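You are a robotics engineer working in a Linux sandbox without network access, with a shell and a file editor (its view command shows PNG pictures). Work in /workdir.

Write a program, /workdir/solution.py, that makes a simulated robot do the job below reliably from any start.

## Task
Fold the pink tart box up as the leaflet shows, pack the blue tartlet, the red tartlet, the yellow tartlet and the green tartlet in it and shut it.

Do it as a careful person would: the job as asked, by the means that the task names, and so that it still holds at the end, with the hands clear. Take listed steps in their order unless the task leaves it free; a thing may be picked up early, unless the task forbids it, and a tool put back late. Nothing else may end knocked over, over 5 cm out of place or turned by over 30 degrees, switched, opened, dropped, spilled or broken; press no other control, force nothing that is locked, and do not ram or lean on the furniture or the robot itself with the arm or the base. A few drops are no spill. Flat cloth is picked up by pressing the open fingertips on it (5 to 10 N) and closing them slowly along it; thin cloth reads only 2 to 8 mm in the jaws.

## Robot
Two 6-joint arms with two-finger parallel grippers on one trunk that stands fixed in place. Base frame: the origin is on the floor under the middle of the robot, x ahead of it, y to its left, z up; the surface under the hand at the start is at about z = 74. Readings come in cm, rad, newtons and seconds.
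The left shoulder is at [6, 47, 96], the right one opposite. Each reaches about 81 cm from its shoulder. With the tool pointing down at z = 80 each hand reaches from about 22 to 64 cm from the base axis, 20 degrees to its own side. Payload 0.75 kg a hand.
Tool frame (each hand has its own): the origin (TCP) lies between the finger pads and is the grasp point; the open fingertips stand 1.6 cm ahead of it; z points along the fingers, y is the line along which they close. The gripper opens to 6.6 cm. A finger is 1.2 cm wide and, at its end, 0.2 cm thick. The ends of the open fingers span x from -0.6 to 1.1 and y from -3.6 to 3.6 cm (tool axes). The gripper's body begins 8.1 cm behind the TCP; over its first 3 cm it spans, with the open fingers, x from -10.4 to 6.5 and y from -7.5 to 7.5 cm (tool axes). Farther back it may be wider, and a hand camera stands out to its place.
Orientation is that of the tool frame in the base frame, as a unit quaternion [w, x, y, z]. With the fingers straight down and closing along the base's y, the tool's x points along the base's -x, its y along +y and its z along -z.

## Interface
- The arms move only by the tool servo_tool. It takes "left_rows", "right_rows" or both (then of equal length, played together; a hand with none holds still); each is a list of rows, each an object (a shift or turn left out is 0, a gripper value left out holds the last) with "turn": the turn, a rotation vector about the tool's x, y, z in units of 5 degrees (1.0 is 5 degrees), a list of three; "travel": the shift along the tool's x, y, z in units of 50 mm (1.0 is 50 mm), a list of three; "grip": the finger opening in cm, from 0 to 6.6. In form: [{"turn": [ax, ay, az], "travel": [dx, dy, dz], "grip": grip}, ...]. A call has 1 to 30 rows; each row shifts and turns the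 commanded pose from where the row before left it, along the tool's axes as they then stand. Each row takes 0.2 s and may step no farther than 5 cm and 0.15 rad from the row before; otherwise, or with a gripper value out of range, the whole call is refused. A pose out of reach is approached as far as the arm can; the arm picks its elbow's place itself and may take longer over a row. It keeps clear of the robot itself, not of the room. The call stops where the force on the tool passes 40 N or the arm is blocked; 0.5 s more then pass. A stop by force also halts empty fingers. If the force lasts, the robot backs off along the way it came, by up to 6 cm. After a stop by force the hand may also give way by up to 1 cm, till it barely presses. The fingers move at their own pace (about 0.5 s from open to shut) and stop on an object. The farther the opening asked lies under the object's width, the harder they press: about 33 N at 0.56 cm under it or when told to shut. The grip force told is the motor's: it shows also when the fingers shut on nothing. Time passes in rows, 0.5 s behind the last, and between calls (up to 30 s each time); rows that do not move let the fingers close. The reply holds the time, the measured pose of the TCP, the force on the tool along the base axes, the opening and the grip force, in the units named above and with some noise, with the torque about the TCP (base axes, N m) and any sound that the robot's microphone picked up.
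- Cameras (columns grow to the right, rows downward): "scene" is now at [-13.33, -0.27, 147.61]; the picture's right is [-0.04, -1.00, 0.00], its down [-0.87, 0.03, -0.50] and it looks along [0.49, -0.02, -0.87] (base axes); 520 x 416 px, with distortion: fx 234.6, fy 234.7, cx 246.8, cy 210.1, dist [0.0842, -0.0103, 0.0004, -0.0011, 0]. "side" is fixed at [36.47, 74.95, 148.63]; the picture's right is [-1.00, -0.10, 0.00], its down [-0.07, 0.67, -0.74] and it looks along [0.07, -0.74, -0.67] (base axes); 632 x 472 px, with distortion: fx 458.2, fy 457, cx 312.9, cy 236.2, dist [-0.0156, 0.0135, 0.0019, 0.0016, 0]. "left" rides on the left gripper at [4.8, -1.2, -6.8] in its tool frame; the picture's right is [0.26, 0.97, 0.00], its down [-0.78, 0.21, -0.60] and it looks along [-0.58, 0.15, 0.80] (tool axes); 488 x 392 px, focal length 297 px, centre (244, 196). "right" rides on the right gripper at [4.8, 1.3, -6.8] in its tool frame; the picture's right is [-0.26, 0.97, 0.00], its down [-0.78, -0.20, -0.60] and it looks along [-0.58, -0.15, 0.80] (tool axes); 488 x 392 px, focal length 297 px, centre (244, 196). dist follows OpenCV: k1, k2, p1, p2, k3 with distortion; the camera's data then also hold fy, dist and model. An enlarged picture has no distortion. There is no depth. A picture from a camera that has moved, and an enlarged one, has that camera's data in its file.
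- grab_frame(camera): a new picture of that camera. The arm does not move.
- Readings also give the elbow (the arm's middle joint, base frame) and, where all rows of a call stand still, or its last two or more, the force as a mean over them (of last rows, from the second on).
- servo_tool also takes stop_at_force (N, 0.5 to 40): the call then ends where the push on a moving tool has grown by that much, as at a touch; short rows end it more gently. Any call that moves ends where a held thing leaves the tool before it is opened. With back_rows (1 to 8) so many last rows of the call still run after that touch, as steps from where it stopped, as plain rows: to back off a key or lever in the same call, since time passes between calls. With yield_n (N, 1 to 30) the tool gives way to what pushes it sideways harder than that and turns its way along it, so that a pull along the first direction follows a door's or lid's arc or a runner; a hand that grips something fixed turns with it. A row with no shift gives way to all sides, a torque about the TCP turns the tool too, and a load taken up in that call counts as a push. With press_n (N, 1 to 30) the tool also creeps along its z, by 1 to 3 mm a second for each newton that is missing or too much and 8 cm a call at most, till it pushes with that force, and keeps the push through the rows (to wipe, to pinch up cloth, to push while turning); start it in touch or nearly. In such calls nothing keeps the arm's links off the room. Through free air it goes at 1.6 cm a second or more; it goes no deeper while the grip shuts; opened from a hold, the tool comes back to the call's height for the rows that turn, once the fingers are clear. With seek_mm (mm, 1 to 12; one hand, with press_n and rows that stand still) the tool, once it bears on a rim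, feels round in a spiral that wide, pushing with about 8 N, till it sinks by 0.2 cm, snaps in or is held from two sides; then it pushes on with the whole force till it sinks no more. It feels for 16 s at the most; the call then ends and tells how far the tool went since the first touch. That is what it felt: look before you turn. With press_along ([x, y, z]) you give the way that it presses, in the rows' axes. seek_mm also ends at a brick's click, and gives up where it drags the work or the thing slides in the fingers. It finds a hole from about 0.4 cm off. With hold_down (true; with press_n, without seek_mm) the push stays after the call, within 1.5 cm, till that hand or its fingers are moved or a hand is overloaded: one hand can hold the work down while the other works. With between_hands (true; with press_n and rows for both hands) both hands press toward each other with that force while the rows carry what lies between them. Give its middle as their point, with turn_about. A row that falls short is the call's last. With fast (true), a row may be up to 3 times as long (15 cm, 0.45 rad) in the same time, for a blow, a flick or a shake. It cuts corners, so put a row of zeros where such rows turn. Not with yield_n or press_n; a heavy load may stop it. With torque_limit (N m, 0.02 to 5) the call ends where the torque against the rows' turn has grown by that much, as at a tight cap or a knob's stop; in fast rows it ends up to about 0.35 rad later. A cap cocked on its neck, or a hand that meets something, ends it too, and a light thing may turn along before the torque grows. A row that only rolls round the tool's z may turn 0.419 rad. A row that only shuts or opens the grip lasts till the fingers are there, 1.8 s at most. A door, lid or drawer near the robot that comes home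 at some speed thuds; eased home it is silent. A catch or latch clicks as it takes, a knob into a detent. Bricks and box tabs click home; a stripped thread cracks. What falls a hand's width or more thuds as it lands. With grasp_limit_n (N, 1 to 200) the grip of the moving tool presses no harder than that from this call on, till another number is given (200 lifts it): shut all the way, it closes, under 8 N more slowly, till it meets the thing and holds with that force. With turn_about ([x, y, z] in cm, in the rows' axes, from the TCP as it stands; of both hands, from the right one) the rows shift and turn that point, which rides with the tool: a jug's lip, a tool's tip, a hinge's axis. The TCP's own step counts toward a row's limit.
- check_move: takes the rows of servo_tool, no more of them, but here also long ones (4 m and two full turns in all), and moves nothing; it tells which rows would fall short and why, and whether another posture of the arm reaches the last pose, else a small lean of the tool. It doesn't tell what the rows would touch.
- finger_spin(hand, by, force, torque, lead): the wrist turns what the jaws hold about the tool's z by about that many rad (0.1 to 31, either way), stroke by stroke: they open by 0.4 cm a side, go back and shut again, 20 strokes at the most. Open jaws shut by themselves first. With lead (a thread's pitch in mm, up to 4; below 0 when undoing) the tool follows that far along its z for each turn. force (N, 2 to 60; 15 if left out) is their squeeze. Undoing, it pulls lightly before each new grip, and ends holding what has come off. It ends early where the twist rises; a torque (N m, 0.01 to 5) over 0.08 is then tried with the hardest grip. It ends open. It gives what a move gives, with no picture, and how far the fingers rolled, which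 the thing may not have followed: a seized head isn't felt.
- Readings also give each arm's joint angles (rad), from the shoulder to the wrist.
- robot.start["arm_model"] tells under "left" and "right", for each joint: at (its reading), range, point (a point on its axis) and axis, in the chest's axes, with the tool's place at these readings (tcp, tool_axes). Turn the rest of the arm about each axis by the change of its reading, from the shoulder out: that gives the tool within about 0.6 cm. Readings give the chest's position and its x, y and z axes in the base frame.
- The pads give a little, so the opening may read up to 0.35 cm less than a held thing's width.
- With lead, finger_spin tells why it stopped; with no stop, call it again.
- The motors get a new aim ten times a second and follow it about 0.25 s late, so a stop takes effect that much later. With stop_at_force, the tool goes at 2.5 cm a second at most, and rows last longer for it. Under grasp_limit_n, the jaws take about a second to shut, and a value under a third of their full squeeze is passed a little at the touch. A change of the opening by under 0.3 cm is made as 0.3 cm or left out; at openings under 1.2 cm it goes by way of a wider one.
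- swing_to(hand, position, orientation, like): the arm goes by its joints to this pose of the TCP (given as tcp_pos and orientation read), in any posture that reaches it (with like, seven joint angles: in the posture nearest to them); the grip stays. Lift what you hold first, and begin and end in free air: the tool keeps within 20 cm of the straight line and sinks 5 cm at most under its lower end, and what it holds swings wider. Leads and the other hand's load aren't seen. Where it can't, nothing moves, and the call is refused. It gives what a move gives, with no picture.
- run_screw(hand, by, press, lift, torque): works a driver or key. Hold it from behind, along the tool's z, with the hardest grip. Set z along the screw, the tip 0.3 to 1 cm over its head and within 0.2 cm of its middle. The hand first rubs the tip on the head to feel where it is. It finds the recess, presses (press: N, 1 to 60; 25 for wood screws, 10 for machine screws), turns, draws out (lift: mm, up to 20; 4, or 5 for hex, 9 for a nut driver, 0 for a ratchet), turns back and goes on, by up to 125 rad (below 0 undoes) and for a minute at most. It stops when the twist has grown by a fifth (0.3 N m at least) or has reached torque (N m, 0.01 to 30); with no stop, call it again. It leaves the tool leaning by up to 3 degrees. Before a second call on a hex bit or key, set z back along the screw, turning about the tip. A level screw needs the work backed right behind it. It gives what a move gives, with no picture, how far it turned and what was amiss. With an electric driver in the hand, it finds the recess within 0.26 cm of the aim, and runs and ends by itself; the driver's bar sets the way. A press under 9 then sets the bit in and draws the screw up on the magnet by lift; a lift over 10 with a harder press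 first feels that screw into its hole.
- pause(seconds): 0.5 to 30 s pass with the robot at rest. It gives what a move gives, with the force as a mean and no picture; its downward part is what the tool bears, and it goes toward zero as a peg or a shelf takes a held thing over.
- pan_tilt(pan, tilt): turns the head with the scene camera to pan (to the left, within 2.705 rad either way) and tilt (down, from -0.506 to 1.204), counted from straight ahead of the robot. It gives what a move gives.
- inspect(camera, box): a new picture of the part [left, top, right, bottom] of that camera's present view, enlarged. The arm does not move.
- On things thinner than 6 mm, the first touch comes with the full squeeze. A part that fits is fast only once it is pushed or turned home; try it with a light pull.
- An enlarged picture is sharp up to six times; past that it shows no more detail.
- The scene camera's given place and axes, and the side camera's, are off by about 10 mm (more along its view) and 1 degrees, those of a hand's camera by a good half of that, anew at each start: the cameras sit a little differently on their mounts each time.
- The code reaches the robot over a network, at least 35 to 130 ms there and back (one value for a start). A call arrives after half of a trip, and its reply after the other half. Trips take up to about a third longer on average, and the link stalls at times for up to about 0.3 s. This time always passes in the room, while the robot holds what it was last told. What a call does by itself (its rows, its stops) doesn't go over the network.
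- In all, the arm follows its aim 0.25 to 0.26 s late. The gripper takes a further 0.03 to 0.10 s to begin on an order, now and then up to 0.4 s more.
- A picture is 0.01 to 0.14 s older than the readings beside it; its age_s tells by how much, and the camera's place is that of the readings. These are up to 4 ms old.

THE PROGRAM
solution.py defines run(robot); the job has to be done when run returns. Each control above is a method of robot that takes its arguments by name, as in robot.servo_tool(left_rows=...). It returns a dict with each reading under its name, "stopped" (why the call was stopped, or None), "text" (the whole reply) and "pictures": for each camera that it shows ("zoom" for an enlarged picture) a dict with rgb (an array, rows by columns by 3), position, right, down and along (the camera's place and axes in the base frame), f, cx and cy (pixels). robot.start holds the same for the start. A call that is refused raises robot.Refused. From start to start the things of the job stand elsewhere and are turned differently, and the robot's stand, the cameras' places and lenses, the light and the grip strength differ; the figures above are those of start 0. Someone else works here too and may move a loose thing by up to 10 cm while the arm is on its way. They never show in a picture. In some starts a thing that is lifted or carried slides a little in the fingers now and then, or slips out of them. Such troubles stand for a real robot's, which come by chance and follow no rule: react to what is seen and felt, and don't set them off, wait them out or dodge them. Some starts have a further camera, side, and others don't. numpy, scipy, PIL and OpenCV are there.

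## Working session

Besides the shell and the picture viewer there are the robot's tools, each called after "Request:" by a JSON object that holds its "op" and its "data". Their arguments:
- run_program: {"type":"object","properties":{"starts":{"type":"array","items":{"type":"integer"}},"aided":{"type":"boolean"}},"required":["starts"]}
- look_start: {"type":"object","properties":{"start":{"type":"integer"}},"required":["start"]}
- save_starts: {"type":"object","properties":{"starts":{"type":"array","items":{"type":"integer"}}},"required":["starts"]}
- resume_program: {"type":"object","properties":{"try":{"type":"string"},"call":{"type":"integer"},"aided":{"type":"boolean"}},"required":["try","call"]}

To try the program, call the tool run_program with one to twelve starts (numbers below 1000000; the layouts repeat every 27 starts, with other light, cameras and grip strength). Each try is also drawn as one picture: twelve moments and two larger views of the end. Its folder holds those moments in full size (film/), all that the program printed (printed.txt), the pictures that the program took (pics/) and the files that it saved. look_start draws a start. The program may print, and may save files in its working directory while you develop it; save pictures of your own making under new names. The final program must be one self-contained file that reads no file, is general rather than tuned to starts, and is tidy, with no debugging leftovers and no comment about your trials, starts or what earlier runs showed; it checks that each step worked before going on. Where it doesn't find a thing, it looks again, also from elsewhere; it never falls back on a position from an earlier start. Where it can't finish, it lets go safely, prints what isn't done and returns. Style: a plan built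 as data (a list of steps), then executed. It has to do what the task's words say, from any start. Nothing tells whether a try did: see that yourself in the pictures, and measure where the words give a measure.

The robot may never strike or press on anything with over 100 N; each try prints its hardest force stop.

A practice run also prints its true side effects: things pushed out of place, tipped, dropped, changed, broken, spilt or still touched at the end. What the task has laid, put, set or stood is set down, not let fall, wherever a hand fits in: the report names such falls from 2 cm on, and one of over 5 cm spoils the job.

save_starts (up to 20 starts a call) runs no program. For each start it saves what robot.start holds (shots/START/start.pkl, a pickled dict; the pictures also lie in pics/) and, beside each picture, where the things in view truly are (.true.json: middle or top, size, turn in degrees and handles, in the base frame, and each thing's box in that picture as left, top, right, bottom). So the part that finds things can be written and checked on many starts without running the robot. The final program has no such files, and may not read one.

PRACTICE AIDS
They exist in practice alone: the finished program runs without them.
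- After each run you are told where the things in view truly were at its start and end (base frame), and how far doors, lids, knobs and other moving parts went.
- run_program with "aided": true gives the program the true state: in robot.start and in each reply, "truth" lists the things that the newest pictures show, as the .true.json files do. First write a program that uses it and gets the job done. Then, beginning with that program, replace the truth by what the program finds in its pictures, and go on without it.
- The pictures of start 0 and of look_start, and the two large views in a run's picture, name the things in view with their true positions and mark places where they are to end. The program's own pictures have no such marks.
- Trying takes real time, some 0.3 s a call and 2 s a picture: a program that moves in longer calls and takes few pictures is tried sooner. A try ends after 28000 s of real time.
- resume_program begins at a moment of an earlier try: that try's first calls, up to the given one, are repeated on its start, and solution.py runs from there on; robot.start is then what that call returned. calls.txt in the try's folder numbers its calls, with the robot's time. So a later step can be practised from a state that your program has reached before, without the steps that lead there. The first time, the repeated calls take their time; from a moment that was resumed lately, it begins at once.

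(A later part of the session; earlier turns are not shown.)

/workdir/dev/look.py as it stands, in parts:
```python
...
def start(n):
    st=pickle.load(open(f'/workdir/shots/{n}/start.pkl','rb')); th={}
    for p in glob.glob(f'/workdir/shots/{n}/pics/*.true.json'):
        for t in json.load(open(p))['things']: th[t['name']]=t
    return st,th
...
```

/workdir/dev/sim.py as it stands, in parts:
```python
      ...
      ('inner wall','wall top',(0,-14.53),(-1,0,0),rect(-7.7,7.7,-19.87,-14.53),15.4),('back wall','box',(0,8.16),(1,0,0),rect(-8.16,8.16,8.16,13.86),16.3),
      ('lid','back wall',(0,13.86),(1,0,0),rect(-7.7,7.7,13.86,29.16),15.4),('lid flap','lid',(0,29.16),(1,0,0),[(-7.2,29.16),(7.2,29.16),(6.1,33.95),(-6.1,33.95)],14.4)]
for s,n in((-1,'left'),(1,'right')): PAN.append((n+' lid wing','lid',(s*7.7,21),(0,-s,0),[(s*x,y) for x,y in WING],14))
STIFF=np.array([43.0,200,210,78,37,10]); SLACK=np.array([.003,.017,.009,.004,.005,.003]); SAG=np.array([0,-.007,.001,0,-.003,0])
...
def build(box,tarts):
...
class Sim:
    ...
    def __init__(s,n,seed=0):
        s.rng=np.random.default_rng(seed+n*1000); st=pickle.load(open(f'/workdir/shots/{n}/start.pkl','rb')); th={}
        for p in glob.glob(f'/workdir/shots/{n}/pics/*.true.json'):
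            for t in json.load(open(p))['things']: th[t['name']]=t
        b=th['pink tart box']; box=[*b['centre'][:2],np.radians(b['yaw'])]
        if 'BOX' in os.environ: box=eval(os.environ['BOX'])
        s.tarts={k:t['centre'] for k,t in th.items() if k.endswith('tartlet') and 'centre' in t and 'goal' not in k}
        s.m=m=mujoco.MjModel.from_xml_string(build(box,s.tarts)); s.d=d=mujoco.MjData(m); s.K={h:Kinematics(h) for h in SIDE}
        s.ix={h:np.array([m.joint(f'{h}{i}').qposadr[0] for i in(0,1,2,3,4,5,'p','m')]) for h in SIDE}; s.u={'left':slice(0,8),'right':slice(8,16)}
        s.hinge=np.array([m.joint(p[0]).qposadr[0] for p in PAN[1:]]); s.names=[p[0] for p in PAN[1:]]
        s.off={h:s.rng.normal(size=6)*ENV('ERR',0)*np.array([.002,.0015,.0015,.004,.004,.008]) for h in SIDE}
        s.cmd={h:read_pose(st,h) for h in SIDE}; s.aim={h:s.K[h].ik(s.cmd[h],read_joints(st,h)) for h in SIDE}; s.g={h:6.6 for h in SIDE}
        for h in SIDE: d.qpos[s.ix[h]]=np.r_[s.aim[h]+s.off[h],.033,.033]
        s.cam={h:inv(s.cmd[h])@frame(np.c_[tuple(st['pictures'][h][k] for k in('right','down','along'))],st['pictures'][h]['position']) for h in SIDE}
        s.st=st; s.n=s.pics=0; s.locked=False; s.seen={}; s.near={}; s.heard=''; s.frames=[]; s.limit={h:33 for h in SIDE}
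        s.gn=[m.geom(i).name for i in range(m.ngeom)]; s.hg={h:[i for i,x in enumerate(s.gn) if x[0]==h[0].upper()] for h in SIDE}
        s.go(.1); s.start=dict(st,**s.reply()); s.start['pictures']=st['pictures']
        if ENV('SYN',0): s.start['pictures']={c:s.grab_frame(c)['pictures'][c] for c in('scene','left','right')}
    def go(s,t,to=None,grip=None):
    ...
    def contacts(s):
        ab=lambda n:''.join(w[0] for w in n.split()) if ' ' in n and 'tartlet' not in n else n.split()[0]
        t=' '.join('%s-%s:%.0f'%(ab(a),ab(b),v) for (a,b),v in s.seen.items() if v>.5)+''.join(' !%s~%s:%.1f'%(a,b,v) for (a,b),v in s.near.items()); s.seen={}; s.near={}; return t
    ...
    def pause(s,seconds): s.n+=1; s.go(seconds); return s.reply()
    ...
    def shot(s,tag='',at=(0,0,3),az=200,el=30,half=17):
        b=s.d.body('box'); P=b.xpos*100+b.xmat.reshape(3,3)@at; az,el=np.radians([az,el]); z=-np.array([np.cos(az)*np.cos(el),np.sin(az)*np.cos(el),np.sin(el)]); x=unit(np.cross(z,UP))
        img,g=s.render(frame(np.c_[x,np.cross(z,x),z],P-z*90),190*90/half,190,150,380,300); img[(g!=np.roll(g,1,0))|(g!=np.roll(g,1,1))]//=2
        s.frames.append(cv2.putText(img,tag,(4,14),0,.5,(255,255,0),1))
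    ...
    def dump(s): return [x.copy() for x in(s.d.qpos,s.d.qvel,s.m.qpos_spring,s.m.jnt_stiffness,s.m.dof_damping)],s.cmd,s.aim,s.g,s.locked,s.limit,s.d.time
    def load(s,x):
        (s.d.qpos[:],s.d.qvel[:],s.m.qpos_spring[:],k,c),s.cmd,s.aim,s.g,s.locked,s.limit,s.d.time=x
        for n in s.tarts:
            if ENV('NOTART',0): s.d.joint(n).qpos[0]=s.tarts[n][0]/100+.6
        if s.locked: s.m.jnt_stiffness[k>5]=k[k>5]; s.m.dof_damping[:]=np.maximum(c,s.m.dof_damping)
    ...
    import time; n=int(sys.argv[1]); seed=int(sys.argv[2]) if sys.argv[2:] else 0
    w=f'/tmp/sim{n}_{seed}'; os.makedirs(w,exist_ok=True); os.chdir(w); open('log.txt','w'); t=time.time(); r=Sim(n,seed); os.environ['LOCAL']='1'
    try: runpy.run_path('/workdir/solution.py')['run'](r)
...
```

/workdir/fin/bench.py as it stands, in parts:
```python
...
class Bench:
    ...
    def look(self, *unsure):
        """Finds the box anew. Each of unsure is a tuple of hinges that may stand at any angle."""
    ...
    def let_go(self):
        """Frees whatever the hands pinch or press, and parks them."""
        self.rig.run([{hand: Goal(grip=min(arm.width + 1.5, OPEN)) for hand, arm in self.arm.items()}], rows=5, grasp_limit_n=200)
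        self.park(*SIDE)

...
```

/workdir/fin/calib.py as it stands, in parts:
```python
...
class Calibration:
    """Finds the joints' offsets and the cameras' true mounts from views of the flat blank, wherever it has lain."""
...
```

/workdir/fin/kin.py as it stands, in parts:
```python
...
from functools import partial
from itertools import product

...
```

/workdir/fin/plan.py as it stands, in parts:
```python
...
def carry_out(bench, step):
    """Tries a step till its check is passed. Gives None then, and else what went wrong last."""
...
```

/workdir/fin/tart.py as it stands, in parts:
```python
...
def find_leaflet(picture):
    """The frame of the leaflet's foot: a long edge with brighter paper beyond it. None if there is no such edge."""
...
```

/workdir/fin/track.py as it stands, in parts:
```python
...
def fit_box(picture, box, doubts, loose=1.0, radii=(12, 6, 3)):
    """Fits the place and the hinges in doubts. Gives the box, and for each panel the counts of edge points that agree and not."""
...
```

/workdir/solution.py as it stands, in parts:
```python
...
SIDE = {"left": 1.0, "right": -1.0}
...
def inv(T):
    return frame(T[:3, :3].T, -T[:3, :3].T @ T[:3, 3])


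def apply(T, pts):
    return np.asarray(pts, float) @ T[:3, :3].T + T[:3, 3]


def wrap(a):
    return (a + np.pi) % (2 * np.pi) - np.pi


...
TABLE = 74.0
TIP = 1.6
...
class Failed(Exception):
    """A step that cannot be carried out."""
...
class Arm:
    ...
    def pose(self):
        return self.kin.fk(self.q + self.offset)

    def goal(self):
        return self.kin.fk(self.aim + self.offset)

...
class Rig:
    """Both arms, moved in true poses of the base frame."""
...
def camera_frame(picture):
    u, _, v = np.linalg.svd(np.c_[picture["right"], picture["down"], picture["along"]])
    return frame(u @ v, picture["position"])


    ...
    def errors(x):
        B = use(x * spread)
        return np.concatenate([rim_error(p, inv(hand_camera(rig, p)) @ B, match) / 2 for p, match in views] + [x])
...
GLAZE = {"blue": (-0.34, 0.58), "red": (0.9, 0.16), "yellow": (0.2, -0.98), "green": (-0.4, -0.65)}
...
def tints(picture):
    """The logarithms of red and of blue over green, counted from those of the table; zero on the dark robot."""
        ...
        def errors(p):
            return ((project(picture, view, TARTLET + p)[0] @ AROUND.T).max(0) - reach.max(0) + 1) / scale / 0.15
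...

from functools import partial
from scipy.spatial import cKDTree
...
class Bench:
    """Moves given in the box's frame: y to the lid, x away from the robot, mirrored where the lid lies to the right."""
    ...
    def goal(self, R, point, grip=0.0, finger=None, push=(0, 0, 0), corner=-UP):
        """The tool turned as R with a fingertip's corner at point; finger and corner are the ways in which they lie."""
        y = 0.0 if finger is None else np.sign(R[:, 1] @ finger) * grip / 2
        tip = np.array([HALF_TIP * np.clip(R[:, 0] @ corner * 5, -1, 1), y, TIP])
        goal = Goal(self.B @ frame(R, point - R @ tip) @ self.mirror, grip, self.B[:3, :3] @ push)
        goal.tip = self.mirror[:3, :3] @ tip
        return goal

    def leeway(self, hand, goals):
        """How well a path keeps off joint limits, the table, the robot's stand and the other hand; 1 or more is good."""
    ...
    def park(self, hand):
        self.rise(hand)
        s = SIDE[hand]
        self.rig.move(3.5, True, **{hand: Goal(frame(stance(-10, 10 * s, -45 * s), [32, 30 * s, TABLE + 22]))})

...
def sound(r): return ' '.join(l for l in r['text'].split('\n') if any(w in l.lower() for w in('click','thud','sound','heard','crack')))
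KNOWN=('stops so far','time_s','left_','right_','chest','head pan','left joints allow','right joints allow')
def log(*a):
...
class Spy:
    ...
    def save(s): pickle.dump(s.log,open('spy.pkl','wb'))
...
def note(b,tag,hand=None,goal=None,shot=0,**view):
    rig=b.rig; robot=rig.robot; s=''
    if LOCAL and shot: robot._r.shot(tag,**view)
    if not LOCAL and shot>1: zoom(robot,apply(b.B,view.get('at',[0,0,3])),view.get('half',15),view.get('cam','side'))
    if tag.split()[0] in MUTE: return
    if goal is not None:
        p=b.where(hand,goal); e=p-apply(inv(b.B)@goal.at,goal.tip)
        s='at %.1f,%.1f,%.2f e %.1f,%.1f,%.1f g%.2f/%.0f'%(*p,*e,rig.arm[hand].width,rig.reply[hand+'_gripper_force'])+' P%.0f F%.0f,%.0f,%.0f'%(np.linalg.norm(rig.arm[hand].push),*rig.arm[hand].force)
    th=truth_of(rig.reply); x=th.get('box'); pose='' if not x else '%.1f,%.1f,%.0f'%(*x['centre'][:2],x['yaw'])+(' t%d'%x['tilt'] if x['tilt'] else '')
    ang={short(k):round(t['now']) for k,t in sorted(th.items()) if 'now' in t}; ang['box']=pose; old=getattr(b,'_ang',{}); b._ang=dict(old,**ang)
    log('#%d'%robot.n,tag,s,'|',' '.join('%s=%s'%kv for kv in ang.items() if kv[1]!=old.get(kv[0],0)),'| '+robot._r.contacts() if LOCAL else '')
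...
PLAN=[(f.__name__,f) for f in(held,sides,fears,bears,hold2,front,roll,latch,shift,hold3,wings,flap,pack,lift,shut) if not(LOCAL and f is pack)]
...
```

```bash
        grip = min(OPEN, max(point[1] + 8.16 + MID, 0.95) / np.cos(np.radians(lean)) + slack)
        return bench.goal(stance(0, -lean, 0), point, grip, Y, normal * min(bend, 100, 200 - bend) / 40)
    keys = [(28, 10, 35, 4), (51, 12, 35, 4), (72, 28, 35, 4), (86, 48, 35, 3), (90, 85, 32, 0.8), (90, 125, 24, 0.6)]
    bench.choose(hand, lambda _: [at(*key) for key in keys], [None])
    first = at(*keys[0])
    bench.hover(hand, Goal(shifted(first.at, UP * 6 - bench.B[:3, 1]), first.grip), 0.0, 15.0, settle=False)
    bench.run(hand, [first])
    bench.run(hand, through(at, *keys[:4]) + through(at, *keys[3:], n=6), 0.8)
    bench.expect({"front wall": 90, "wall top": 59, "inner wall": 121})
    bench.park(bench.back)
    bench.run(hand, through(at, keys[5], (90, 150, 8, 0.6), (90, 165, 0, 0.3)), rows=2)
    bench.run(hand, [bench.goal(stance(), [x, -7.82, 2.3], 0, push=-UP * 5)], rows=10)


def lock_front(bench):
    """Rolls the inner wall over, and presses its top down while the pinch is eased, till the tabs click into their slots."""
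    hand, pincher, bench.rig.heard = bench.back, bench.front, ""
    roll_over(bench)
    bench.look()
    y = apply(inv(bench.B) @ bench.arm[pincher].pose(), [0, 0, TIP])[1] + 0.45

    def at(how, up=0.0):
        return bench.goal(stance(*how), [-5.5, y, 6.1 + up])

    def away(how):
        return Goal(shifted(at(how, 5).at, bench.B[:3, :3] @ [-3, 3, 0]), 0)
    how = bench.choose(hand, lambda how: [at(how), at(how, 1.5), away(how)], [(-30, 15, -90), (-30, 20, -90), (-35, 20, -90)])
    bench.run(hand, [away(how)], 3.5, joints=True)
    bench.run(hand, [at(how, 1.0)])
    bench.rig.settle(hand)
    bench.plant(hand, at(how), 8)
    bench.run(pincher, [Goal(grip=0)], rows=3, grasp_limit_n=6)
    for reading, grip in ((20, 0), (25, 0), (30, 0), (33, 0), (33, 0.95), (35, 0.95), (35, 1.25), (35, 0)):
        if "click" not in bench.rig.heard:
            bench.bear(hand, reading)
            bench.run(pincher, [Goal(grip=grip)])
            bench.rig.wait(4)
    bench.locked = "click" in bench.rig.heard
    if bench.locked:
        bench.expect({"wall top": 86, "inner wall": 94})
    bench.run(pincher, [Goal(grip=2.6 if bench.locked else OPEN)] * 3)
    bench.run(hand, [at(how), at(how, 1.5)], rows=3)
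    bench.run(hand, [away(how)], 3.0)
    bench.run(pincher, [Goal(shifted(bench.arm[pincher].pose(), UP * 7))], grasp_limit_n=200)
    bench.park(hand)
    bench.park(pincher)
E
cat > fin/lid.py <<'E'
def cover(wall, lid, along=15.3, flap=0.0, reach=0.0):
    """A point of the lid or its flap, with the back wall, the lid and the flap each raised by their angle."""
    return np.array([0, 8.16, MID]) + arc(Y, wall) * 5.7 + arc(Y, wall + lid) * along + arc(Y, wall + lid + flap) * reach


def behind_lid(bench, wall, lid, along, lean, force, roll):
    """The shut fingers against the outer face of the lid."""
    normal = arc(Y, wall + lid + 90)
    return bench.goal(stance(0, lean, roll), cover(wall, lid, along) - normal * MID, push=normal * force, corner=normal)


def astride(bench, lid, force, backing=0.0, gap=0.0):
    """One fingertip on the lid and the other behind the back wall's top."""
    normal = arc(Y, 180 + lid)
    upper = cover(90, lid, 5.3) - normal * MID
    way = np.array([0, 8.16 + MID + gap, 4.8]) - upper
    return bench.goal(stance(0, np.degrees(np.arctan2(-way[2], way[1])), 0), upper, np.linalg.norm(way), -Y, normal * force - Y * backing, np.zeros(3))


def steady(bench):
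    """Lays the open fingers across the front wall's top and bears down on it."""
    R = stance(0, -56, 90)

    def at():
        return bench.goal(R, np.array([0, -7.45, 6.0]) + unit(R @ [-0.324, 0, 1]), 5.0)
    bench.hover(bench.front, at(), 3.0, settle=False)
    bench.look()
    bench.run(bench.front, [raised(at(), 1.0)])
    bench.rig.settle(bench.front)
    bench.plant(bench.front, at(), 13)
    bench.look()


def lift_lid(bench):
    """Lifts the lid by a wing till the creases have set enough for a finger to get under it."""
    hand = bench.back

    def at(how, wall, lid, grip=0.0, height=3.0):
        point = cover(wall, lid, 8.5) + arc(Y, wall + lid + 90) * height + X * 7.5 * how[0]
        return bench.goal(stance(0, 10 - (wall + lid) * 0.6, how[1]), point, grip, corner=np.zeros(3))
    how = bench.choose(hand, lambda how: [at(how, 0, 0, 3), at(how, 46, 28)], [(s, roll) for s in (-1, 1) for roll in (90, -90)])
    at, now = partial(at, how), (bench.box.angle["back wall"], bench.box.angle["lid"])
    bench.hover(hand, at(*now, 3), 0.0, 16.0)
    bench.run(hand, [at(*now)], rows=7, grasp_limit_n=8)
    bench.run(hand, through(at, now, (46, 28), n=24))
    bench.rig.wait(8)
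    bench.expect({"back wall": 22, "lid": 10})
    bench.run(hand, through(at, (46, 28), (17, 7), n=12) + [at(17, 7, 3)] * 3)
    bench.run(hand, [at(17, 7, 3, 9)], grasp_limit_n=200)
    bench.rise(hand, height=21.0)


def stand_lid(bench):
    """Gets a finger behind the lid, stands the back wall up, and lays the lid over till the wings are in."""
    hand, at, over = bench.back, partial(behind_lid, bench), partial(astride, bench)
    wall, lid = bench.box.angle["back wall"], max(bench.box.angle["lid"], 28)
    if wall < 40:
        rising = [(7, 3, 12.6, 56, 0, -90), (25, 12, 12.6, 56, 0.3, -90), (84, 26, 12.6, 50, 0.8, -90)]
        turning = [rising[-1], (90, 27, 9, 48, 1.0, -45), (91, 28, 6, 46, 1.5, 0)]
    else:
        rising = [(wall - 25, lid - 10, 6, 46, 0, 0), (91, lid, 6, 46, 1.5, 0)]
        turning = rising[-1:] * 2
    away = Goal(shifted(at(*rising[0]).at, bench.B[:3, 1] * 8), 0)
    bench.choose(hand, lambda _: [away, over(54, 2)] + [at(*key) for key in rising + turning], [None])
    bench.hover(hand, away, 0.0, 21.0, settle=False)
    bench.run(hand, [at(*rising[0])])
    bench.expect({"back wall": 90, "lid": 55})
    bench.run(hand, through(at, *rising, n=16), 1.0)
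    bench.rig.wait(6)
    bench.run(hand, through(at, *turning, n=14), 1.0)
    bench.run(hand, [over(lid, 1.8, 0, 1.8)], rows=6)
    bench.run(hand, through(over, (lid, 1.8, 0, 1.8), (54, 2.2, 0, 0.1), n=12))
    bench.rig.wait(4)


def lay_lid(bench):
    """Bends the flap in with one hand while the other backs the box and lays the lid down."""
    hand, guide, over, rest = bench.back, bench.front, partial(astride, bench), bench.box.angle["flap"]

    def flap(lid, angle, gap=0.0, force=0.0):
        normal = arc(Y, 180 + lid + angle)
        return bench.goal(stance(0, -56, 90), cover(90, lid, 15.3, angle, 3.2) - normal * (MID + gap), 5.0, corner=Y, push=normal * force)

    def both(lid, angle, force):
        return {hand: over(lid - 2, 2 + max(lid - 60, 0) / 8, force), guide: flap(lid, angle, 0, force)}
    T, outward = bench.arm[guide].goal(), -bench.B[:3, 1]
    bench.run(guide, [Goal(), Goal(shifted(T, UP * 1.5)), Goal(shifted(T, UP * 2.5 + outward * 6)), flap(57, rest - 25, 3.0), flap(57, rest, 1.2)], 1.5, rows=2)
    bench.rig.run(through(both, (57, rest, 0), (60, 108, 2.5), n=14), 1.0)
    bench.rig.run(through(both, (60, 108, 2.5), (75, 108, 2.5), n=12), 1.0)
    bench.rig.run([{hand: over(79, 5), guide: flap(75, 100, 0.3)}, {guide: Goal(shifted(flap(75, 100).at, UP * 1.5 + outward * 5))}], 1.0, rows=4)
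    bench.expect({"lid": 91, "flap": 88})
    bench.run(hand, through(over, (79, 5, 0, 0), (91, 9, 0, 0.3), n=10))
    bench.rig.wait(10)
    bench.run(hand, [over(90, 0, 0, 0.7)], rows=4)
    bench.park(*SIDE)
    bench.rig.wait(6)


def shut_lid(bench):
    bench.park(*SIDE)
    bench.look()
    steady(bench)
    if bench.box.angle["back wall"] + bench.box.angle["lid"] < 20:
        lift_lid(bench)
        bench.look(("back wall", "lid"))
        if bench.box.angle["back wall"] + bench.box.angle["lid"] < 20:
            raise Failed("the lid slipped from the fingers")
    stand_lid(bench)
    bench.look(("flap",))
    lay_lid(bench)
E
cat > fin/pack.py <<'E'
SLOTS = [(-3.1, -2.0), (3.1, -2.0), (-3.1, 4.3), (3.1, 4.3)]
FINGERS = np.array([(a * (0.55 + wide * t), b * (0.01 + y + thick * t), TIP - 5.4 * t) for t in np.linspace(0, 1.2, 16)
                    for a in (-1, 0, 1) for b in (-1, 1) for wide, y, thick in ((1.75, 0, 0.52), (1.2, 0.1, 1.5), (0.6, 0.2, 2.5))])
WALLS = cKDTree(np.concatenate([np.linspace(a, b, 60) * (s, 1) for s in (-1, 1) for a, b in (
    ((8.16, -8.16), (8.16, 7.82)), ((0, -7.5), (8.16, -7.5)), ((0, -8.16), (8.16, -8.16)), ((2.3, 7.82), (8.16, 7.82)),
    ((7.5, 14.5), (7.5, 28.5)), ((0, 29.16), (7.2, 29.16)))]))
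Carry = namedtuple("Carry", "score hand lean pick place target")


def other_views(bench):
    """Pictures of the table from the hands' cameras, one after the other."""
    for x, y in ((38, 30), (36, 12), (44, 40)):
        for hand, arm in bench.arm.items():
            point = np.array([x, y * SIDE[hand], TABLE + 26])
            goal = Goal(frame(outreach(arm, point, 30), point), OPEN)
            if bench.leeway(hand, [goal]).min() > 0:
                bench.run(hand, [goal], 3.5, joints=True)
                picture = bench.rig.hand_picture(hand)
                bench.park(hand)
                yield picture


def find_tartlets(bench):
    """Finds all tartlets anew, with the hands' cameras too where the head's does not show one."""
    def take(picture, colours):
        for colour in colours:
            score, foot = spot_tartlet(picture, colour)
            if score > 0.3:
                bench.tartlets[colour] = foot
        return [colour for colour in GLAZE if colour not in bench.tartlets]
    bench.park(*SIDE)
    bench.tartlets = {}
    overview = bench.rig.scene_picture(TABLE_VIEW)
    take(overview, GLAZE)
    missing, views = take(bench.look(), [colour for colour in GLAZE if colour not in bench.tartlets or in_box(bench, colour)]), other_views(bench)
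    while missing:
        picture = next(views, None)
        if picture is None:
            raise Failed(f"the {missing[0]} tartlet is not to be seen")
        missing = take(picture, missing)
    return overview


def in_box(bench, colour):
    x, y, _ = apply(inv(bench.B), bench.tartlets[colour])
    return bench.locked and abs(x) < 6 and abs(y) < 6


def off_blank(box, point):
    return -cv2.pointPolygonTest(OUTLINE.astype("f4"), apply(inv(box.frame), point)[:2].tolist(), True)


def off_work(bench, point):
    """How far a tartlet at a point keeps off the way that the blank is dragged and the room that the hands need round it."""
    if bench.locked:
        return off_blank(bench.box, point) - 5
    return min([off_blank(box, point) - 3.8 for box in bench.way_to(FAR)] + [off_blank(bench.wanted(spot), point) - 5.8 for spot in (FAR, NEAR, NEAR_WING)])


def finger_room(bench, goal, tartlets):
    """How far the fingers keep off the open box's walls and off some tartlets."""
    points = apply(goal.at, FINGERS + np.sign(FINGERS * Y) * goal.grip / 2)
    local = apply(inv(bench.B), points)
    body = np.interp(points[:, 2] - TABLE, [2.0, 3.2, 3.3], [2.7, 1.0, -9])
    return min([WALLS.query(local[local[:, 2] < 6.1, :2])[0].min() + 0.2 if bench.locked else 9.0]
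               + [(np.linalg.norm(points[:, :2] - p[:2], axis=1) - body).min() for p in tartlets])


def grasp(arm, foot, turn, lean, grip):
    """The fingertips on either side of a tartlet's wall; turn counts from the way that the arm reaches out."""
    R = outreach(arm, foot, lean, swerve=turn)
    return Goal(frame(R, foot + UP * (0.6 + abs(lean) / 120) - R[:, 2] * (TIP - 0.15)), grip)


def best_grasp(bench, hand, foot, lean, grip, others):
    """The score and turn of the grasp that has the most room."""
    options = []
    for turn in range(-160, 161, 10):
        goal = grasp(bench.arm[hand], foot, turn, lean, grip)
        room = min(bench.leeway(hand, [goal, raised(goal, 8)]).min(), 1.0)
        options.append((min(room, finger_room(bench, goal, others) / 0.7 if room > 0 else 0) - abs(turn) / 1500, turn))
    return max(options)


def plan_carry(bench, colour, targets):
    """The best way to take a tartlet to one of some targets, given for each hand as (point, bonus); None if there is none."""
    foot, others = bench.tartlets[colour], [p for other, p in bench.tartlets.items() if other != colour]
    options = []
    for hand, lean in product(SIDE, (0, 10, -10, 20, -20, 30, -30, 40)):
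        a, pick = best_grasp(bench, hand, foot, lean, OPEN, others)
        for point, bonus in targets[hand] if a > 0 else []:
            b, place = best_grasp(bench, hand, point, lean, 5.8, others)
            if b > 0:
                options.append(Carry(min(a, b) + bonus - abs(lean) / 500, hand, lean, pick, place, point))
    return max(options, key=lambda carry: carry.score, default=None)


def free_slots(bench, colour):
    """Places in the box that are left for a tartlet, eased away from the others; each hand prefers the two farther from it."""
    others = [apply(inv(bench.B), p)[:2] for other, p in bench.tartlets.items() if other != colour]
    targets = {hand: [] for hand in SIDE}
    for slot in np.array(SLOTS):
        if all(np.linalg.norm(slot - p) > 4 for p in others):
            for p in others * 3:
                slot = np.clip(slot + unit(slot - p) * max(6.1 - np.linalg.norm(slot - p), 0), (-4.2, -2.5), (4.2, 4.6))
            for hand, sign in ((bench.back, -1), (bench.front, 1)):
                targets[hand].append((apply(bench.B, [*slot, CARD]), 0.25 * (sign * (slot[1] - 1) > 0)))
    return targets


def free_spots(bench, colour, overview):
    """Bare places on the table for a tartlet, near where it stands and out of the work's way."""
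    foot, others = bench.tartlets[colour], [p for other, p in bench.tartlets.items() if other != colour]
    spots = [p for p in bare_spots(overview) if off_work(bench, p) > 1.5 and bench.off_leaflet([p])[0] > 8 and all(np.linalg.norm(p - o) > 8.5 for o in others)]
    targets = {}
    for hand, arm in bench.arm.items():
        costs = [np.linalg.norm(p - foot) / 100 + max(np.linalg.norm((p - arm.kin.shoulder)[:2]) - 46, 0) / 10 for p in spots]
        targets[hand] = [(spots[i], -costs[i]) for i in np.argsort(costs)[:12:4]]
    return targets


def sight_tartlet(bench, hand, colour, near):
    """Where the hand's camera shows a tartlet's foot, which should be near a point."""
    picture = bench.rig.hand_picture(hand)
    score, rough = spot_tartlet(picture, colour)
    foot, share = fit_tartlet(picture, colour, rough + UP * (near[2] - TABLE))
    if score < 0.25 or np.linalg.norm((rough - near)[:2]) > 2.5:
        raise Failed(f"the {colour} tartlet is no longer where it was")
    return np.r_[(foot if share > 0.6 else rough)[:2], near[2]]


def carry_tartlet(bench, colour, plan):
    """Takes a tartlet lightly by its wall, carries it no higher than it has to, and sets it down."""
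    hand, arm, rig = plan.hand, bench.arm[plan.hand], bench.rig
    at, foot = partial(grasp, arm), bench.tartlets[colour] + UP * CARD * in_box(bench, colour)
    take, box = at(foot, plan.pick, plan.lean, OPEN), bench.B
    sight = Goal(shifted(take.at, -(take.at @ arm.camera)[:3, 2] * 6), OPEN)
    bench.hover(hand, raised(sight, max(take.at[2, 3] + 4.5 - sight.at[2, 3], 0)), 0.0, 12.0, settle=False)
    foot = sight_tartlet(bench, hand, colour, foot)
    take = at(foot, plan.pick, plan.lean, OPEN)
    bench.run(hand, [raised(take, 3)])
    rig.settle(hand)
    bench.run(hand, [take], 0.8)
    rig.settle(hand)
    bench.run(hand, [Goal(grip=0.0)], rows=8, grasp_limit_n=5)
    if not 4.7 < arm.width < 5.7:
        raise Failed(f"the {colour} tartlet is not between the fingers")

    def along(t, target):
        point = foot + (target - foot) * t
        walled = bench.locked and min(off_blank(bench.box, foot + (target - foot) * u) for u in (max(t - 0.1, 0), min(t + 0.1, 1))) < 6
        return at(point + UP * (7 if walled else 3.6), plan.pick + (plan.place - plan.pick) * t, plan.lean, 0.0)
    bench.run(hand, [along(0, plan.target)], 1.0)
    bench.run(hand, [along(t, plan.target) for t in np.linspace(0.1, 1, 10)], 1.6, joints=True)
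    target = plan.target
    if target[2] > TABLE:
        bench.look()
        target = apply(bench.B @ inv(box), target)
        bench.run(hand, [along(1, target)], 1.2)
    put = at(target + UP * 0.1, plan.place, plan.lean, 0.0)
    bench.run(hand, [raised(put, 3)], 1.2)
    rig.settle(hand)
    bench.run(hand, [put], 0.5)
    bench.run(hand, [Goal(grip=5.85)] * 3)
    bench.run(hand, [Goal(shifted(put.at, UP * 8))], 1.5, grasp_limit_n=200)
    bench.park(hand)


def set_aside(bench, colour, overview):
    plan = plan_carry(bench, colour, free_spots(bench, colour, overview))
    if plan is None:
        raise Failed(f"there is no way to move the {colour} tartlet")
    carry_tartlet(bench, colour, plan)


def in_the_way(bench):
    return [colour for colour, foot in bench.tartlets.items() if off_work(bench, foot) < 0]


def clear_table(bench):
    """Sets aside the tartlets that stand where the box is to be folded."""
    for _ in GLAZE:
        overview = find_tartlets(bench)
        if not in_the_way(bench):
            return
        set_aside(bench, in_the_way(bench)[0], overview)


def pack(bench, colour):
    """Packs a tartlet, by way of a nearer place on the table where one grasp does not serve for both ends."""
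    overview = find_tartlets(bench)
    if in_box(bench, colour) and is_packed(bench, colour):
        return
    plan = plan_carry(bench, colour, free_slots(bench, colour))
    if plan is None or plan.score < 0.4:
        set_aside(bench, colour, overview)
        find_tartlets(bench)
        plan = plan_carry(bench, colour, free_slots(bench, colour))
    if plan is None:
        raise Failed(f"there is no way to pack the {colour} tartlet")
    carry_tartlet(bench, colour, plan)


def is_packed(bench, colour):
    """Whether a tartlet is seen in the box, clear of where the flap comes down."""
    find_tartlets(bench)
    return in_box(bench, colour) and apply(inv(bench.B), bench.tartlets[colour])[1] > -3.3
E
cat > fin/plan.py <<'E'
def find_box(bench):
    """Finds the flat blank and the leaflet."""
    bench.park(*SIDE)
    overview = bench.rig.scene_picture(TABLE_VIEW)
    bench.box = search_box(overview, Box(WORK_X, 0, 0), np.radians(np.arange(0, 360, 4)))
    bench.look()


def calibrate(bench):
    """Shows the flat blank to both hands' cameras from several sides, and works out the arms' and cameras' errors."""
    bench.park(*SIDE)
    rig, calibration, picture = bench.rig, bench.calibration, bench.look()
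    begun, middle, seen = len(calibration.views), apply(bench.B, [0, 7, 0]), dict.fromkeys(SIDE, 0)
    calibration.add_place(bench.box)
    calibration.add_view(picture, bench.box, (6, 3))
    bench.leaflet = find_leaflet(rig.scene_picture(TABLE_VIEW))

    def view(hand, swerve, lean, roll, distance, back):
        s, arm = SIDE[hand], bench.arm[hand]
        R = outreach(arm, middle, lean, roll * s, swerve * s)
        x, y, z = middle - unit(R @ [-0.4, 0, 0.9]) * distance - back * unit((middle - arm.kin.shoulder) * [1, 1, 0])
        return Goal(frame(R, [np.clip(x, 22, 48), middle[1] + s * max(s * (y - middle[1]), 13), max(z, TABLE + 11)]), OPEN)
    for pose in ((0, 0, 0, 20), (-11, 29, 52, 17), (11, 17, -40, 17), (0, 9, 86, 15), (0, 9, -74, 15)):
        options = {hand: [view(hand, *pose, back) for back in range(0, 20, 2)] for hand in SIDE}
        stage = {hand: next((goal for goal in goals if bench.leeway(hand, [goal]).min() > 0.5), None) for hand, goals in options.items()}
        stage = {hand: goal for hand, goal in stage.items() if goal}
        if stage:
            rig.run([stage], 3.0, joints=True)
            for hand in stage:
                seen[hand] += calibration.add_view(rig.hand_picture(hand), bench.box, (40, 25, 12, 6, 3))
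            bench.box = calibration.adjust()
    bench.park(*SIDE)
    before = bench.box.place
    bench.look()
    if min(seen.values()) < 3 or np.abs((bench.box.place - before) * (1, 1, 20)).max() > 0.4:
        del calibration.views[begun:]
        raise Failed("the cameras do not agree on where the blank lies")
    bench.leaflet = find_leaflet(rig.scene_picture(TABLE_VIEW))


def stands(bench, ranges, also=()):
    """Whether hinges are seen to stand within their ranges of degrees; the hinges in also may have turned with them."""
    bench.look(tuple(ranges), *[(name,) for name in also])
    return all(low <= bench.box.angle[name] <= high for name, (low, high) in ranges.items())


def lies_at(bench, spot):
    bench.look()
    return np.all(np.less(bench.astray(spot), (2, 4)))


def is_clear(bench):
    find_tartlets(bench)
    return not in_the_way(bench)


def is_locked(bench):
    bench.look(*[] if bench.locked else [("front wall", "inner wall"), ("wall top",)])
    return bench.locked


FAR = Spot(-4.0, 16.5, (-14, 14), 33.0)
NEAR = Spot(-4.0, 11.5, (-14, 14), 38.4)
FAR_WING = Spot(-1.6, 15.5, (17, 28), 33.0)
NEAR_WING = Spot(-1.6, 11.5, (-14, 14), 38.4)
SPOTS = {"far": FAR, "near": NEAR}
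WING_SPOTS = {"far": FAR_WING, "near": NEAR_WING}

ON_BASE = {"front": Hold("back", [(0, 36, -90)], (0, 5.5)), "back": Hold("front", [(0, -20, -90)], (0, -1.5))}
IN_TRAY = Hold("back", [(0, 22, 90)], (0, 2))
ON_LID = Hold("front", [(-30, -20, 45), (-30, -25, 45), (-35, -20, 45), (-20, -25, 45)], (-2.5, 15.5))

Step = namedtuple("Step", "name action check hold spot", defaults=(None, None, None))
PLAN = [
    Step("find the blank", find_box),
    Step("calibrate the arms", calibrate),
    Step("set tartlets out of the way", clear_table, is_clear),
    Step("lay the blank square", partial(Bench.drag, spot=FAR), partial(lies_at, spot=FAR)),
    Step("calibrate the arms at the work place", calibrate),
    *[Step(f"fold up the {way} side",
           partial(crease, name=f"{way} side", role="front", stances=leaning(-1), along=-3.5, rest=90.5, force=4.0),
           partial(stands, ranges={f"{way} side": (82, 104)}, also=[f"{way} {end} ear" for end in ENDS]), ON_BASE["front"], SPOTS[way]) for way in WAYS],
    *[Step(f"turn in the {way} {end} ear", partial(tuck, way=way, end=end, rest=89),
           partial(stands, ranges={f"{way} {end} ear": (80, 105)}), ON_BASE[end], SPOTS[way]) for end in ENDS for way in WAYS],
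    Step("fold up the front wall", raise_front, partial(stands, ranges={"front wall": (35, 95), "inner wall": (-20, 120)}), IN_TRAY, NEAR),
    Step("roll the inner wall over and lock its tabs", lock_front, is_locked, IN_TRAY, NEAR),
    *[Step(f"fold in the {way} wing",
           partial(crease, name=f"{way} wing", role="back", stances=leaning(1, (90, -90)), along=23.5, rest=95.5, force=3.0),
           partial(stands, ranges={f"{way} wing": (88, 112)}), ON_LID, WING_SPOTS[way]) for way in WAYS],
    Step("fold in the flap",
         partial(crease, name="flap", role="back", stances=[(x, 0, roll) for roll in (0, 180) for x in (0, 10, 20)], along=3.0, rest=55.5, force=2.0),
         partial(stands, ranges={"flap": (42, 75)}), ON_LID, NEAR_WING),
    *[Step(f"pack the {colour} tartlet", partial(pack, colour=colour), partial(is_packed, colour=colour)) for colour in GLAZE],
    Step("raise the back wall and shut the lid", shut_lid, partial(stands, ranges={"back wall": (82, 98), "lid": (85, 100)})),
]
ATTEMPTS = 4


def carry_out(bench, step):
    """Tries a step till its check is passed. Gives None then, and else what went wrong last."""
    trouble = None
    for _ in range(ATTEMPTS):
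        try:
            if trouble and step.check:
                if step.check(bench):
                    return None
            if step.hold:
                bench.hold(step.hold, step.spot)
            step.action(bench)
            if step.check is None or step.check(bench):
                return None
            trouble = "it did not come out as it should"
        except Failed as failure:
            trouble = str(failure)
            bench.let_go()
    return trouble


def run(robot):
    bench = Bench(robot)
    for i, step in enumerate(PLAN):
        trouble = carry_out(bench, step)
        if trouble:
            bench.let_go()
            print(f"Could not {step.name}: {trouble}. Not done: " + "; ".join(later.name for later in PLAN[i:]) + ".")
            return
    print("The box is folded, packed and shut.")
E
python3 - <<'E'
import numpy as np
print([(r,round(r/.66+18)) for r in (90.5,89,95.5,55.5)])
E
```

```text
[(90.5, 155), (89, 153), (95.5, 163), (55.5, 102)]
```

```bash
cd /workdir; cat > dev/trace.py <<'E'
import pickle,os,sys,glob,time,traceback
np.set_printoptions(precision=2,suppress=True,linewidth=250)
LOCAL='LOCAL' in os.environ
def log(*a):
    for n in('log.txt','trace.txt'):
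        with open(n,'a') as f: print(*a,file=f)
def trace(*a):
    with open('trace.txt','a') as f: print(*a,file=f)
def short(n): return ''.join(w[0] for w in n.split()) if n not in('lid','flap') else n
KNOWN=('stops so far','time_s','left_','right_','chest','head pan','left joints allow','right joints allow')
class Spy:
    def __init__(s,robot): s._r=robot; s.start=robot.start; s.Refused=robot.Refused; s.n=0; s.th={}; s.t=0; s.fresh={}
    def __getattr__(s,name):
        def f(**kw):
            s.n+=1
            try: r=getattr(s._r,name)(**kw)
            except s.Refused as e: log('   #%d REFUSED'%s.n,str(e)[:200]); raise
            odd=[l for l in r.get('text','').split('\n') if l and not l.startswith(KNOWN)]
            if odd and name not in('inspect','grab_frame'): log('   #%d'%s.n,name,str(odd)[:260])
            s.fresh={t['name'].replace('pink tart box ','').replace('pink tart ',''):t for t in r.get('truth',[])}; s.th.update(s.fresh); s.t=r.get('time_s',s.t)
            return r
        return f
def true_angles(b,th):
    far,near=('right','left') if b.box is None or b.sense>0 else('left','right')
    return {k.replace(far,'far').replace(near,'near').replace('lid wing','wing').replace('lid flap','flap'):t['now'] for k,t in th.items() if 'now' in t}
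def true_place(th): t=th['box']; return np.r_[t['centre'][:2],np.radians(t['yaw'])]
def changes(b):
    s=b.rig.robot; now={short(k):round(v) for k,v in true_angles(b,s.fresh).items()}; x=s.fresh.get('box')
    if x: now['box']='%.1f,%.1f,%.0f'%(*x['centre'][:2],x['yaw'])+(' t%d'%x['tilt'] if x['tilt'] else '')
    for k,t in s.fresh.items():
        if k.endswith('tartlet') and 'centre' in t: now[k[:3]]='%.1f,%.1f,%.1f'%tuple(t['centre'])+(' t%d'%t['tilt'] if t.get('tilt',0)>3 else '')
    old=s.__dict__.setdefault('old',{}); out=' '.join('%s=%s'%kv for kv in now.items() if kv[1]!=old.get(kv[0],0)); old.update(now); return out
def callers(): return '<'.join('%s:%d'%(f.name,f.lineno) for f in traceback.extract_stack()[::-1] if f.name not in('run','play','w_play','w_wait','callers','note','w_look','wait'))[:34]
BENCH=[]
def note(hands):
    b=BENCH[0]; s=''
    for h in hands if b.box else ():
        a=b.arm[h]; I=inv(b.B); p=apply(I@a.pose(),[0,0,TIP]); e=p-apply(I@a.goal(),[0,0,TIP])
        s+=' %s %.1f,%.1f,%.1f e%.1f,%.1f,%.1f g%.2f P%.0f F%.0f'%(h[0].upper(),*p,*e,a.width,np.linalg.norm(a.push),np.linalg.norm(a.force))
    trace('#%d'%b.rig.robot.n,callers(),s,'|',changes(b),'| '+b.rig.robot._r.contacts() if LOCAL else '')
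_play,_wait,_look,_choose,_adjust,_plan,_sight,_find=Rig.play,Rig.wait,Bench.look,Bench.choose,Calibration.adjust,plan_carry,sight_tartlet,find_tartlets
def w_play(rig,paths,**o):
    try: _play(rig,paths,**o)
    finally: note(paths)
def w_wait(rig,s): _wait(rig,s); note(())
def w_look(b,*unsure):
    s=b.rig.robot
    if LOCAL: s.pause(seconds=.1); b.box=Box(*true_place(s.th),{k:v*(abs(v)>2) for k,v in true_angles(b,s.th).items()}); return
    t=time.process_time(); p=_look(b,*unsure); v=fit_box(p,b.box,{},.02,(3,))[1].sum(1); tr=true_angles(b,s.fresh); d=''
    if 'box' in s.fresh: e=b.box.place-true_place(s.fresh); d='err %.2f,%.2f,%.1f'%(*e[:2],np.degrees(wrap(e[2])))
    wrong=' '.join('%s=%.0f(%.0f)'%(short(k),b.box.angle[k],a) for k,a in tr.items() if abs(a-b.box.angle[k])>4)
    trace('#%d look %.1f,%.1f,%.1f v%d/%d %s %s %s %.1fs'%(s.n,*b.box.place[:2],np.degrees(b.box.place[2]),*v,d,' '.join('%s=%.0f'%(short(k),b.box.angle[k]) for g in unsure for k in g),wrong and 'WRONG '+wrong,time.process_time()-t))
    return p
def w_choose(b,hand,path,options):
    try: how=_choose(b,hand,path,options)
    except Failed: log('   no room',[b.leeway(hand,path(o)).round(1) for o in options[:3]]); raise
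    l=b.leeway(hand,path(how)); (log if l.min()<.2 else trace)('   choose',how,l.round(1)); return how
def w_adjust(c):
    box=_adjust(c); e=c.errors(c.x)[:-len(c.x)]*2; trace('   adjust',len(c.views),'rms %.2f'%np.sqrt((e**2).mean()),np.degrees(c.rig.arm['left'].offset),np.degrees(c.rig.arm['right'].offset),c.x[24:30]); return box
def w_plan(b,colour,targets):
    t=time.process_time(); p=_plan(b,colour,targets); log('   plan',colour,b.tartlets[colour][:2],p and '%.2f %s %d %d %d %s'%(*p[:5],p.target[:2]),'%.0fs'%(time.process_time()-t)); return p
def true_tartlet(b,c): return np.r_[b.rig.robot.th[c+' tartlet']['centre'][:2],TABLE]
def w_sight(b,hand,colour,near):
    if LOCAL: return np.r_[true_tartlet(b,colour)[:2],near[2]]
    f=_sight(b,hand,colour,near); trace('   sight',f,'moved',(f-near)[:2]); return f
def w_find(b):
    if LOCAL: b.park(*SIDE); b.look(); b.tartlets={c:true_tartlet(b,c) for c in GLAZE}; return
    p=_find(b); trace('   tartlets',{c[0]:(v[:2]-(true_tartlet(b,c)[:2] if c+' tartlet' in b.rig.robot.th else 0)) for c,v in b.tartlets.items()}); return p
Rig.play,Rig.wait,Bench.look,Bench.choose,Calibration.adjust,plan_carry,sight_tartlet,find_tartlets=w_play,w_wait,w_look,w_choose,w_adjust,w_plan,w_sight,w_find
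_init=Failed.__init__
def w_init(e,*a): _init(e,*a); log('   FAILED',*a,'@',callers())
Failed.__init__=w_init
if LOCAL:
    def bare_spots(p): return [np.array([x,y,TABLE]) for x in range(35,60,2) for y in range(-47,48,2)]
    def local_start(b):
        p=dict(b.rig.scene); p['frame']=camera_frame(p); tints(p); b.leaflet=find_leaflet(p); b.park(*SIDE); b.look()
    PLAN[0]=Step('start',local_start); PLAN[1]=PLAN[4]=Step('skip',lambda b:None)
class Pk(pickle.Pickler):
    def persistent_id(s,o):
        if isinstance(o,Spy): return 'robot'
        if isinstance(o,type) and o.__name__ in globals() and globals()[o.__name__] is o and o.__module__ not in('builtins','functools','itertools') and not o.__module__.startswith(('numpy','scipy')): return o.__name__
def unpickle(spy,path): return type('U',(pickle.Unpickler,),dict(persistent_load=lambda s,i:spy if i=='robot' else globals()[i]))(open(path,'rb')).load()
def key(r): return np.r_[r['time_s']/100,r['left_joint angles'],r['right_joint angles'],r['left_wrist_force'],r['right_wrist_force']]
FIRST,LAST=int(os.environ.get('FROM',0)),int(os.environ.get('TO',STOP))
def run(robot):
    spy=Spy(robot); first=0
    if LOCAL and FIRST: first,spy.n,spy.start,b,x=unpickle(spy,'s%02d.pkl'%FIRST); robot.load(x)
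    elif robot.start['time_s']>.5:
        k=key(robot.start); d,path=min((np.abs(np.load(p)-k)[:15].max(),p) for p in glob.glob('/workdir/runs/*/s[0-9]*.npy'))
        first,spy.n,spy.start,b,_=unpickle(spy,path.replace('.npy','.pkl')); log('resumed',path,d)
    else: b=Bench(spy)
    b.__dict__.update({k:v for k,v in Bench(spy).__dict__.items() if k not in b.__dict__}); BENCH[:]=[b]
    for i,step in list(enumerate(PLAN))[first:LAST+1]:
        r=spy.pause(seconds=.5); np.save('s%02d.npy'%i,key(r)); Pk(open('s%02d.pkl'%i,'wb')).dump((i,spy.n,spy.start,b,robot.dump() if LOCAL else None)); n=spy.n; tries=[]
        def action(b,step=step):
            if tries: log('   again',' '.join('%s=%.0f'%(short(k),v) for k,v in b.box.angle.items() if v) if b.box else '')
            tries.append(1); step.action(b)
        try: trouble=carry_out(b,step._replace(action=action))
        except Exception: log(traceback.format_exc()[-700:]); return
        names=[k for k in HINGES if k in step.name or 'lock' in step.name and 'wall' in k or 'shut' in step.name and k in('lid','flap','far wing','near wing')]; tr=true_angles(b,spy.th)
        log('%d #%d t%.0f %s'%(i,n,spy.t,step.name[-18:]),'x%d'%len(tries) if len(tries)>1 else '',*['%s=%.0f(%.0f)'%(short(k),b.box.angle[k],tr.get(k,-99)) for k in names],'%.1f,%.1f,%.0f'%(*b.box.place[:2],np.degrees(b.box.place[2])) if b.box else '',trouble or '')
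        if LOCAL: robot.shot(step.name,half=30,at=(0,5,3))
        if trouble: b.let_go(); return
E
cat > dev/build.sh <<'E'
#!/bin/bash
# build.sh [STOP]: with a number, a traced build that ends after that step; without, the final file
cd /workdir; { for f in head kin box see track tart rig calib bench fold lid pack plan; do cat fin/$f.py; [ $f = plan ] || { echo; [ $f = head ] || echo; }; done; if [ -n "$1" ]; then echo "STOP=$1"; cat dev/trace.py; fi; } > solution.py
python3 -m py_compile solution.py
E
chmod +x dev/build.sh; cat > fin/head.py <<'E'
"""Folds the pink tart box up, packs four tartlets in it and shuts it. Lengths are in cm, forces in N."""
E
dev/build.sh 99; sed -i "s/open('log.txt','w'); t=/open('log.txt','w'); open('trace.txt','w'); t=/" dev/sim.py; (K=0.011 LOAD=.03 TO=4 python3 dev/sim.py 26 & K=0.011 LOAD=.03 TO=4 python3 dev/sim.py 11; wait) 2>&1 | cut -c1-200
```

```text
0 #1 t4 start  47.2,17.1,161 
1 #4 t5 skip  47.2,17.1,161 
2 #5 t5 ets out of the way  47.2,17.1,161 
3 #8 t35 y the blank square  40.2,4.5,177 
4 #25 t36 skip  40.2,4.5,177 
== sim 11 time 36 calls 25 pics 0 real 8
0 #1 t4 start  39.4,11.4,36 
1 #4 t4 skip  39.4,11.4,36 
   plan yellow [ 52.4 -21.8] 0.88 right 0 0 0 [ 49. -33.] 1s
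   plan green [ 43.4 -23.7] 0.90 right 0 0 0 [ 39. -33.] 1s
2 #5 t49 ets out of the way  39.4,11.4,36 
   #46 servo_tool ['STOP force']
   FAILED a move was stopped: force @ w_init:1684<drag:928<action:1710<c
   again 
   #58 servo_tool ['STOP force']
   FAILED a move was stopped: force @ w_init:1684<drag:928<action:1710<c
   again 
   #70 servo_tool ['STOP force']
   FAILED a move was stopped: force @ w_init:1684<drag:928<action:1710<c
   again 
   #82 servo_tool ['STOP force']
   FAILED a move was stopped: force @ w_init:1684<drag:928<action:1710<c
3 #38 t132 y the blank square x4 39.5,9.4,33 a move was stopped: force
== sim 26 time 134 calls 86 pics 0 real 17
```

```bash
cd /workdir; sed -i "s/'w_look','wait')/'w_look','wait','w_init')/" dev/trace.py; grep -A14 "^2 #" /tmp/sim26_0/trace.txt | cut -c1-260; grep -A16 "^2 #" /tmp/sim11_0/trace.txt | cut -c1-260
```

```text
2 #5 t49 ets out of the way  39.4,11.4,36 
   choose ((-4, -5.5), 15, 0) [ 1.5  1.3 15.  20.  19.3  1.5 17.4 22.5]
#40 hover:858<drag:914<action:1710<car  R -4.1,-5.3,10.4 e-0.1,0.2,-0.0 g0.00 P0 F0 |  | 
#41 hover:859<drag:914<action:1710<car  R -4.1,-5.3,1.4 e-0.1,0.2,-0.0 g-0.00 P0 F0 |  | 
   choose ((4, 22), 5, -90) [ 0.9  2.7 15.   9.5  1.1  1.5  8.5 20.1]
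#42 hover:858<drag:914<action:1710<car  L 4.0,22.0,10.3 e-0.0,0.0,-0.1 g0.00 P0 F0 |  | 
#43 hover:859<drag:914<action:1710<car  L 4.0,22.1,1.2 e-0.0,0.1,-0.1 g-0.00 P0 F0 |  | 
#45 drag:919<action:1710<carry_out:159  L 4.0,22.1,0.3 e-0.0,0.1,0.0 g0.00 P6 F9 R -4.1,-5.3,0.4 e-0.1,0.2,0.0 g-0.00 P6 F8 |  | Lfp-lid:11 Rfp-box:7 Rfm-box:7
   #46 servo_tool ['STOP force']
   FAILED a move was stopped: force @ w_init:1684<drag:928<action:1710<c
#46 drag:928<action:1710<carry_out:159  L 4.0,21.9,0.3 e0.0,0.0,0.0 g0.01 P0 F1 R -4.3,-5.4,0.4 e0.0,0.0,0.0 g-0.00 P0 F4 | box=39.4,11.3,36 | Lfp-lid:40 Rfp-box:6 Rfm-box:6
#47 let_go:853<carry_out:1600<<module>  L 4.2,21.4,0.4 e0.2,-0.5,0.1 g1.48 P0 F8 R -4.4,-5.1,0.4 e-0.1,0.2,0.0 g1.49 P0 F1 |  | Lfp-lid:10 Rfm-box:1
#48 rise:839<park:848<let_go:854<carry  L 4.0,21.9,12.5 e0.0,-0.0,0.1 g1.51 P0 F0 R -4.4,-5.2,12.4 e-0.1,0.2,-0.0 g1.50 P0 F0 | box=39.3,11.3,36 | 
#49 park:849<let_go:854<carry_out:1600  L 12.1,28.7,22.5 e0.0,0.0,0.1 g1.51 P0 F0 R -37.0,-38.8,22.5 e0.0,0.0,0.0 g1.50 P0 F0 |  | 
   again 
2 #5 t5 ets out of the way  47.2,17.1,161 
   choose ((0, -5.5), 5, 0) [ 2.8  2.4 15.  20.  27.1  1.4 23.4 10.2]
#10 hover:858<drag:914<action:1710<car  L 0.0,-5.4,10.3 e0.0,0.1,-0.1 g0.00 P0 F0 |  | 
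#11 hover:859<drag:914<action:1710<car  L -0.1,-5.5,1.2 e-0.1,0.0,-0.1 g-0.00 P0 F0 |  | 
   choose ((0, 22), 15, 0) [ 1.2  2.3 15.  20.   7.9  2.6 22.  22.7]
#12 hover:858<drag:914<action:1710<car  R -0.1,21.9,10.4 e-0.1,-0.1,-0.1 g0.00 P0 F0 |  | 
#13 hover:859<drag:914<action:1710<car  R -0.1,22.0,1.3 e-0.1,0.0,-0.1 g0.00 P0 F0 |  | 
#15 drag:919<action:1710<carry_out:159  L -0.1,-5.5,0.3 e-0.1,0.0,0.0 g-0.00 P6 F14 R -0.1,22.0,0.4 e-0.1,0.0,0.0 g-0.00 P6 F8 |  | Lfp-box:8 Lfm-box:8 Rfp-lid:8 Rfm-lid:8
#16 drag:928<action:1710<carry_out:159  L -4.1,8.6,0.3 e0.4,-1.0,0.0 g-0.02 P6 F7 R 4.0,35.4,0.4 e-0.2,-0.2,0.0 g-0.00 P6 F5 | box=43.0,7.8,170 | Lfp-box:12 Lfm-box:19 Rfp-lid:10 Rfm-lid:12
#18 drag:928<action:1710<carry_out:159  L -6.1,2.0,0.3 e0.3,-0.3,0.0 g-0.02 P6 F7 R 1.8,29.1,0.4 e-0.4,-0.5,0.0 g-0.02 P6 F5 | box=41.7,5.6,173 | Lfm-box:14 Rfp-lid:4 Rfm-lid:6 Lfp-box:5
#20 drag:928<action:1710<carry_out:159  L -7.6,1.3,0.3 e-0.2,0.1,0.0 g-0.02 P6 F5 R 1.9,28.5,0.4 e-0.2,-0.1,0.0 g-0.02 P6 F6 | box=40.2,4.5,177 | Lfp-box:5 Lfm-box:13 Rfp-lid:5 Rfm-lid:12
#22 rise:839<park:848<drag:933<action:  L -6.3,-0.3,12.5 e-0.2,0.2,0.1 g-0.00 P0 F0 R 1.9,27.4,12.6 e0.0,-0.0,0.1 g-0.00 P0 F0 |  | Lfp-box:1 Lfm-box:4 Rfp-lid:3 Rfm-lid:4
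#23 park:849<drag:933<action:1710<carr  L -10.1,-36.7,22.5 e-0.0,-0.0,0.0 g-0.00 P0 F0 R -5.3,46.6,22.5 e-0.0,0.0,0.0 g0.00 P0 F0 |  | 
3 #8 t35 y the blank square  40.2,4.5,177 
4 #25 t36 skip  40.2,4.5,177 
```

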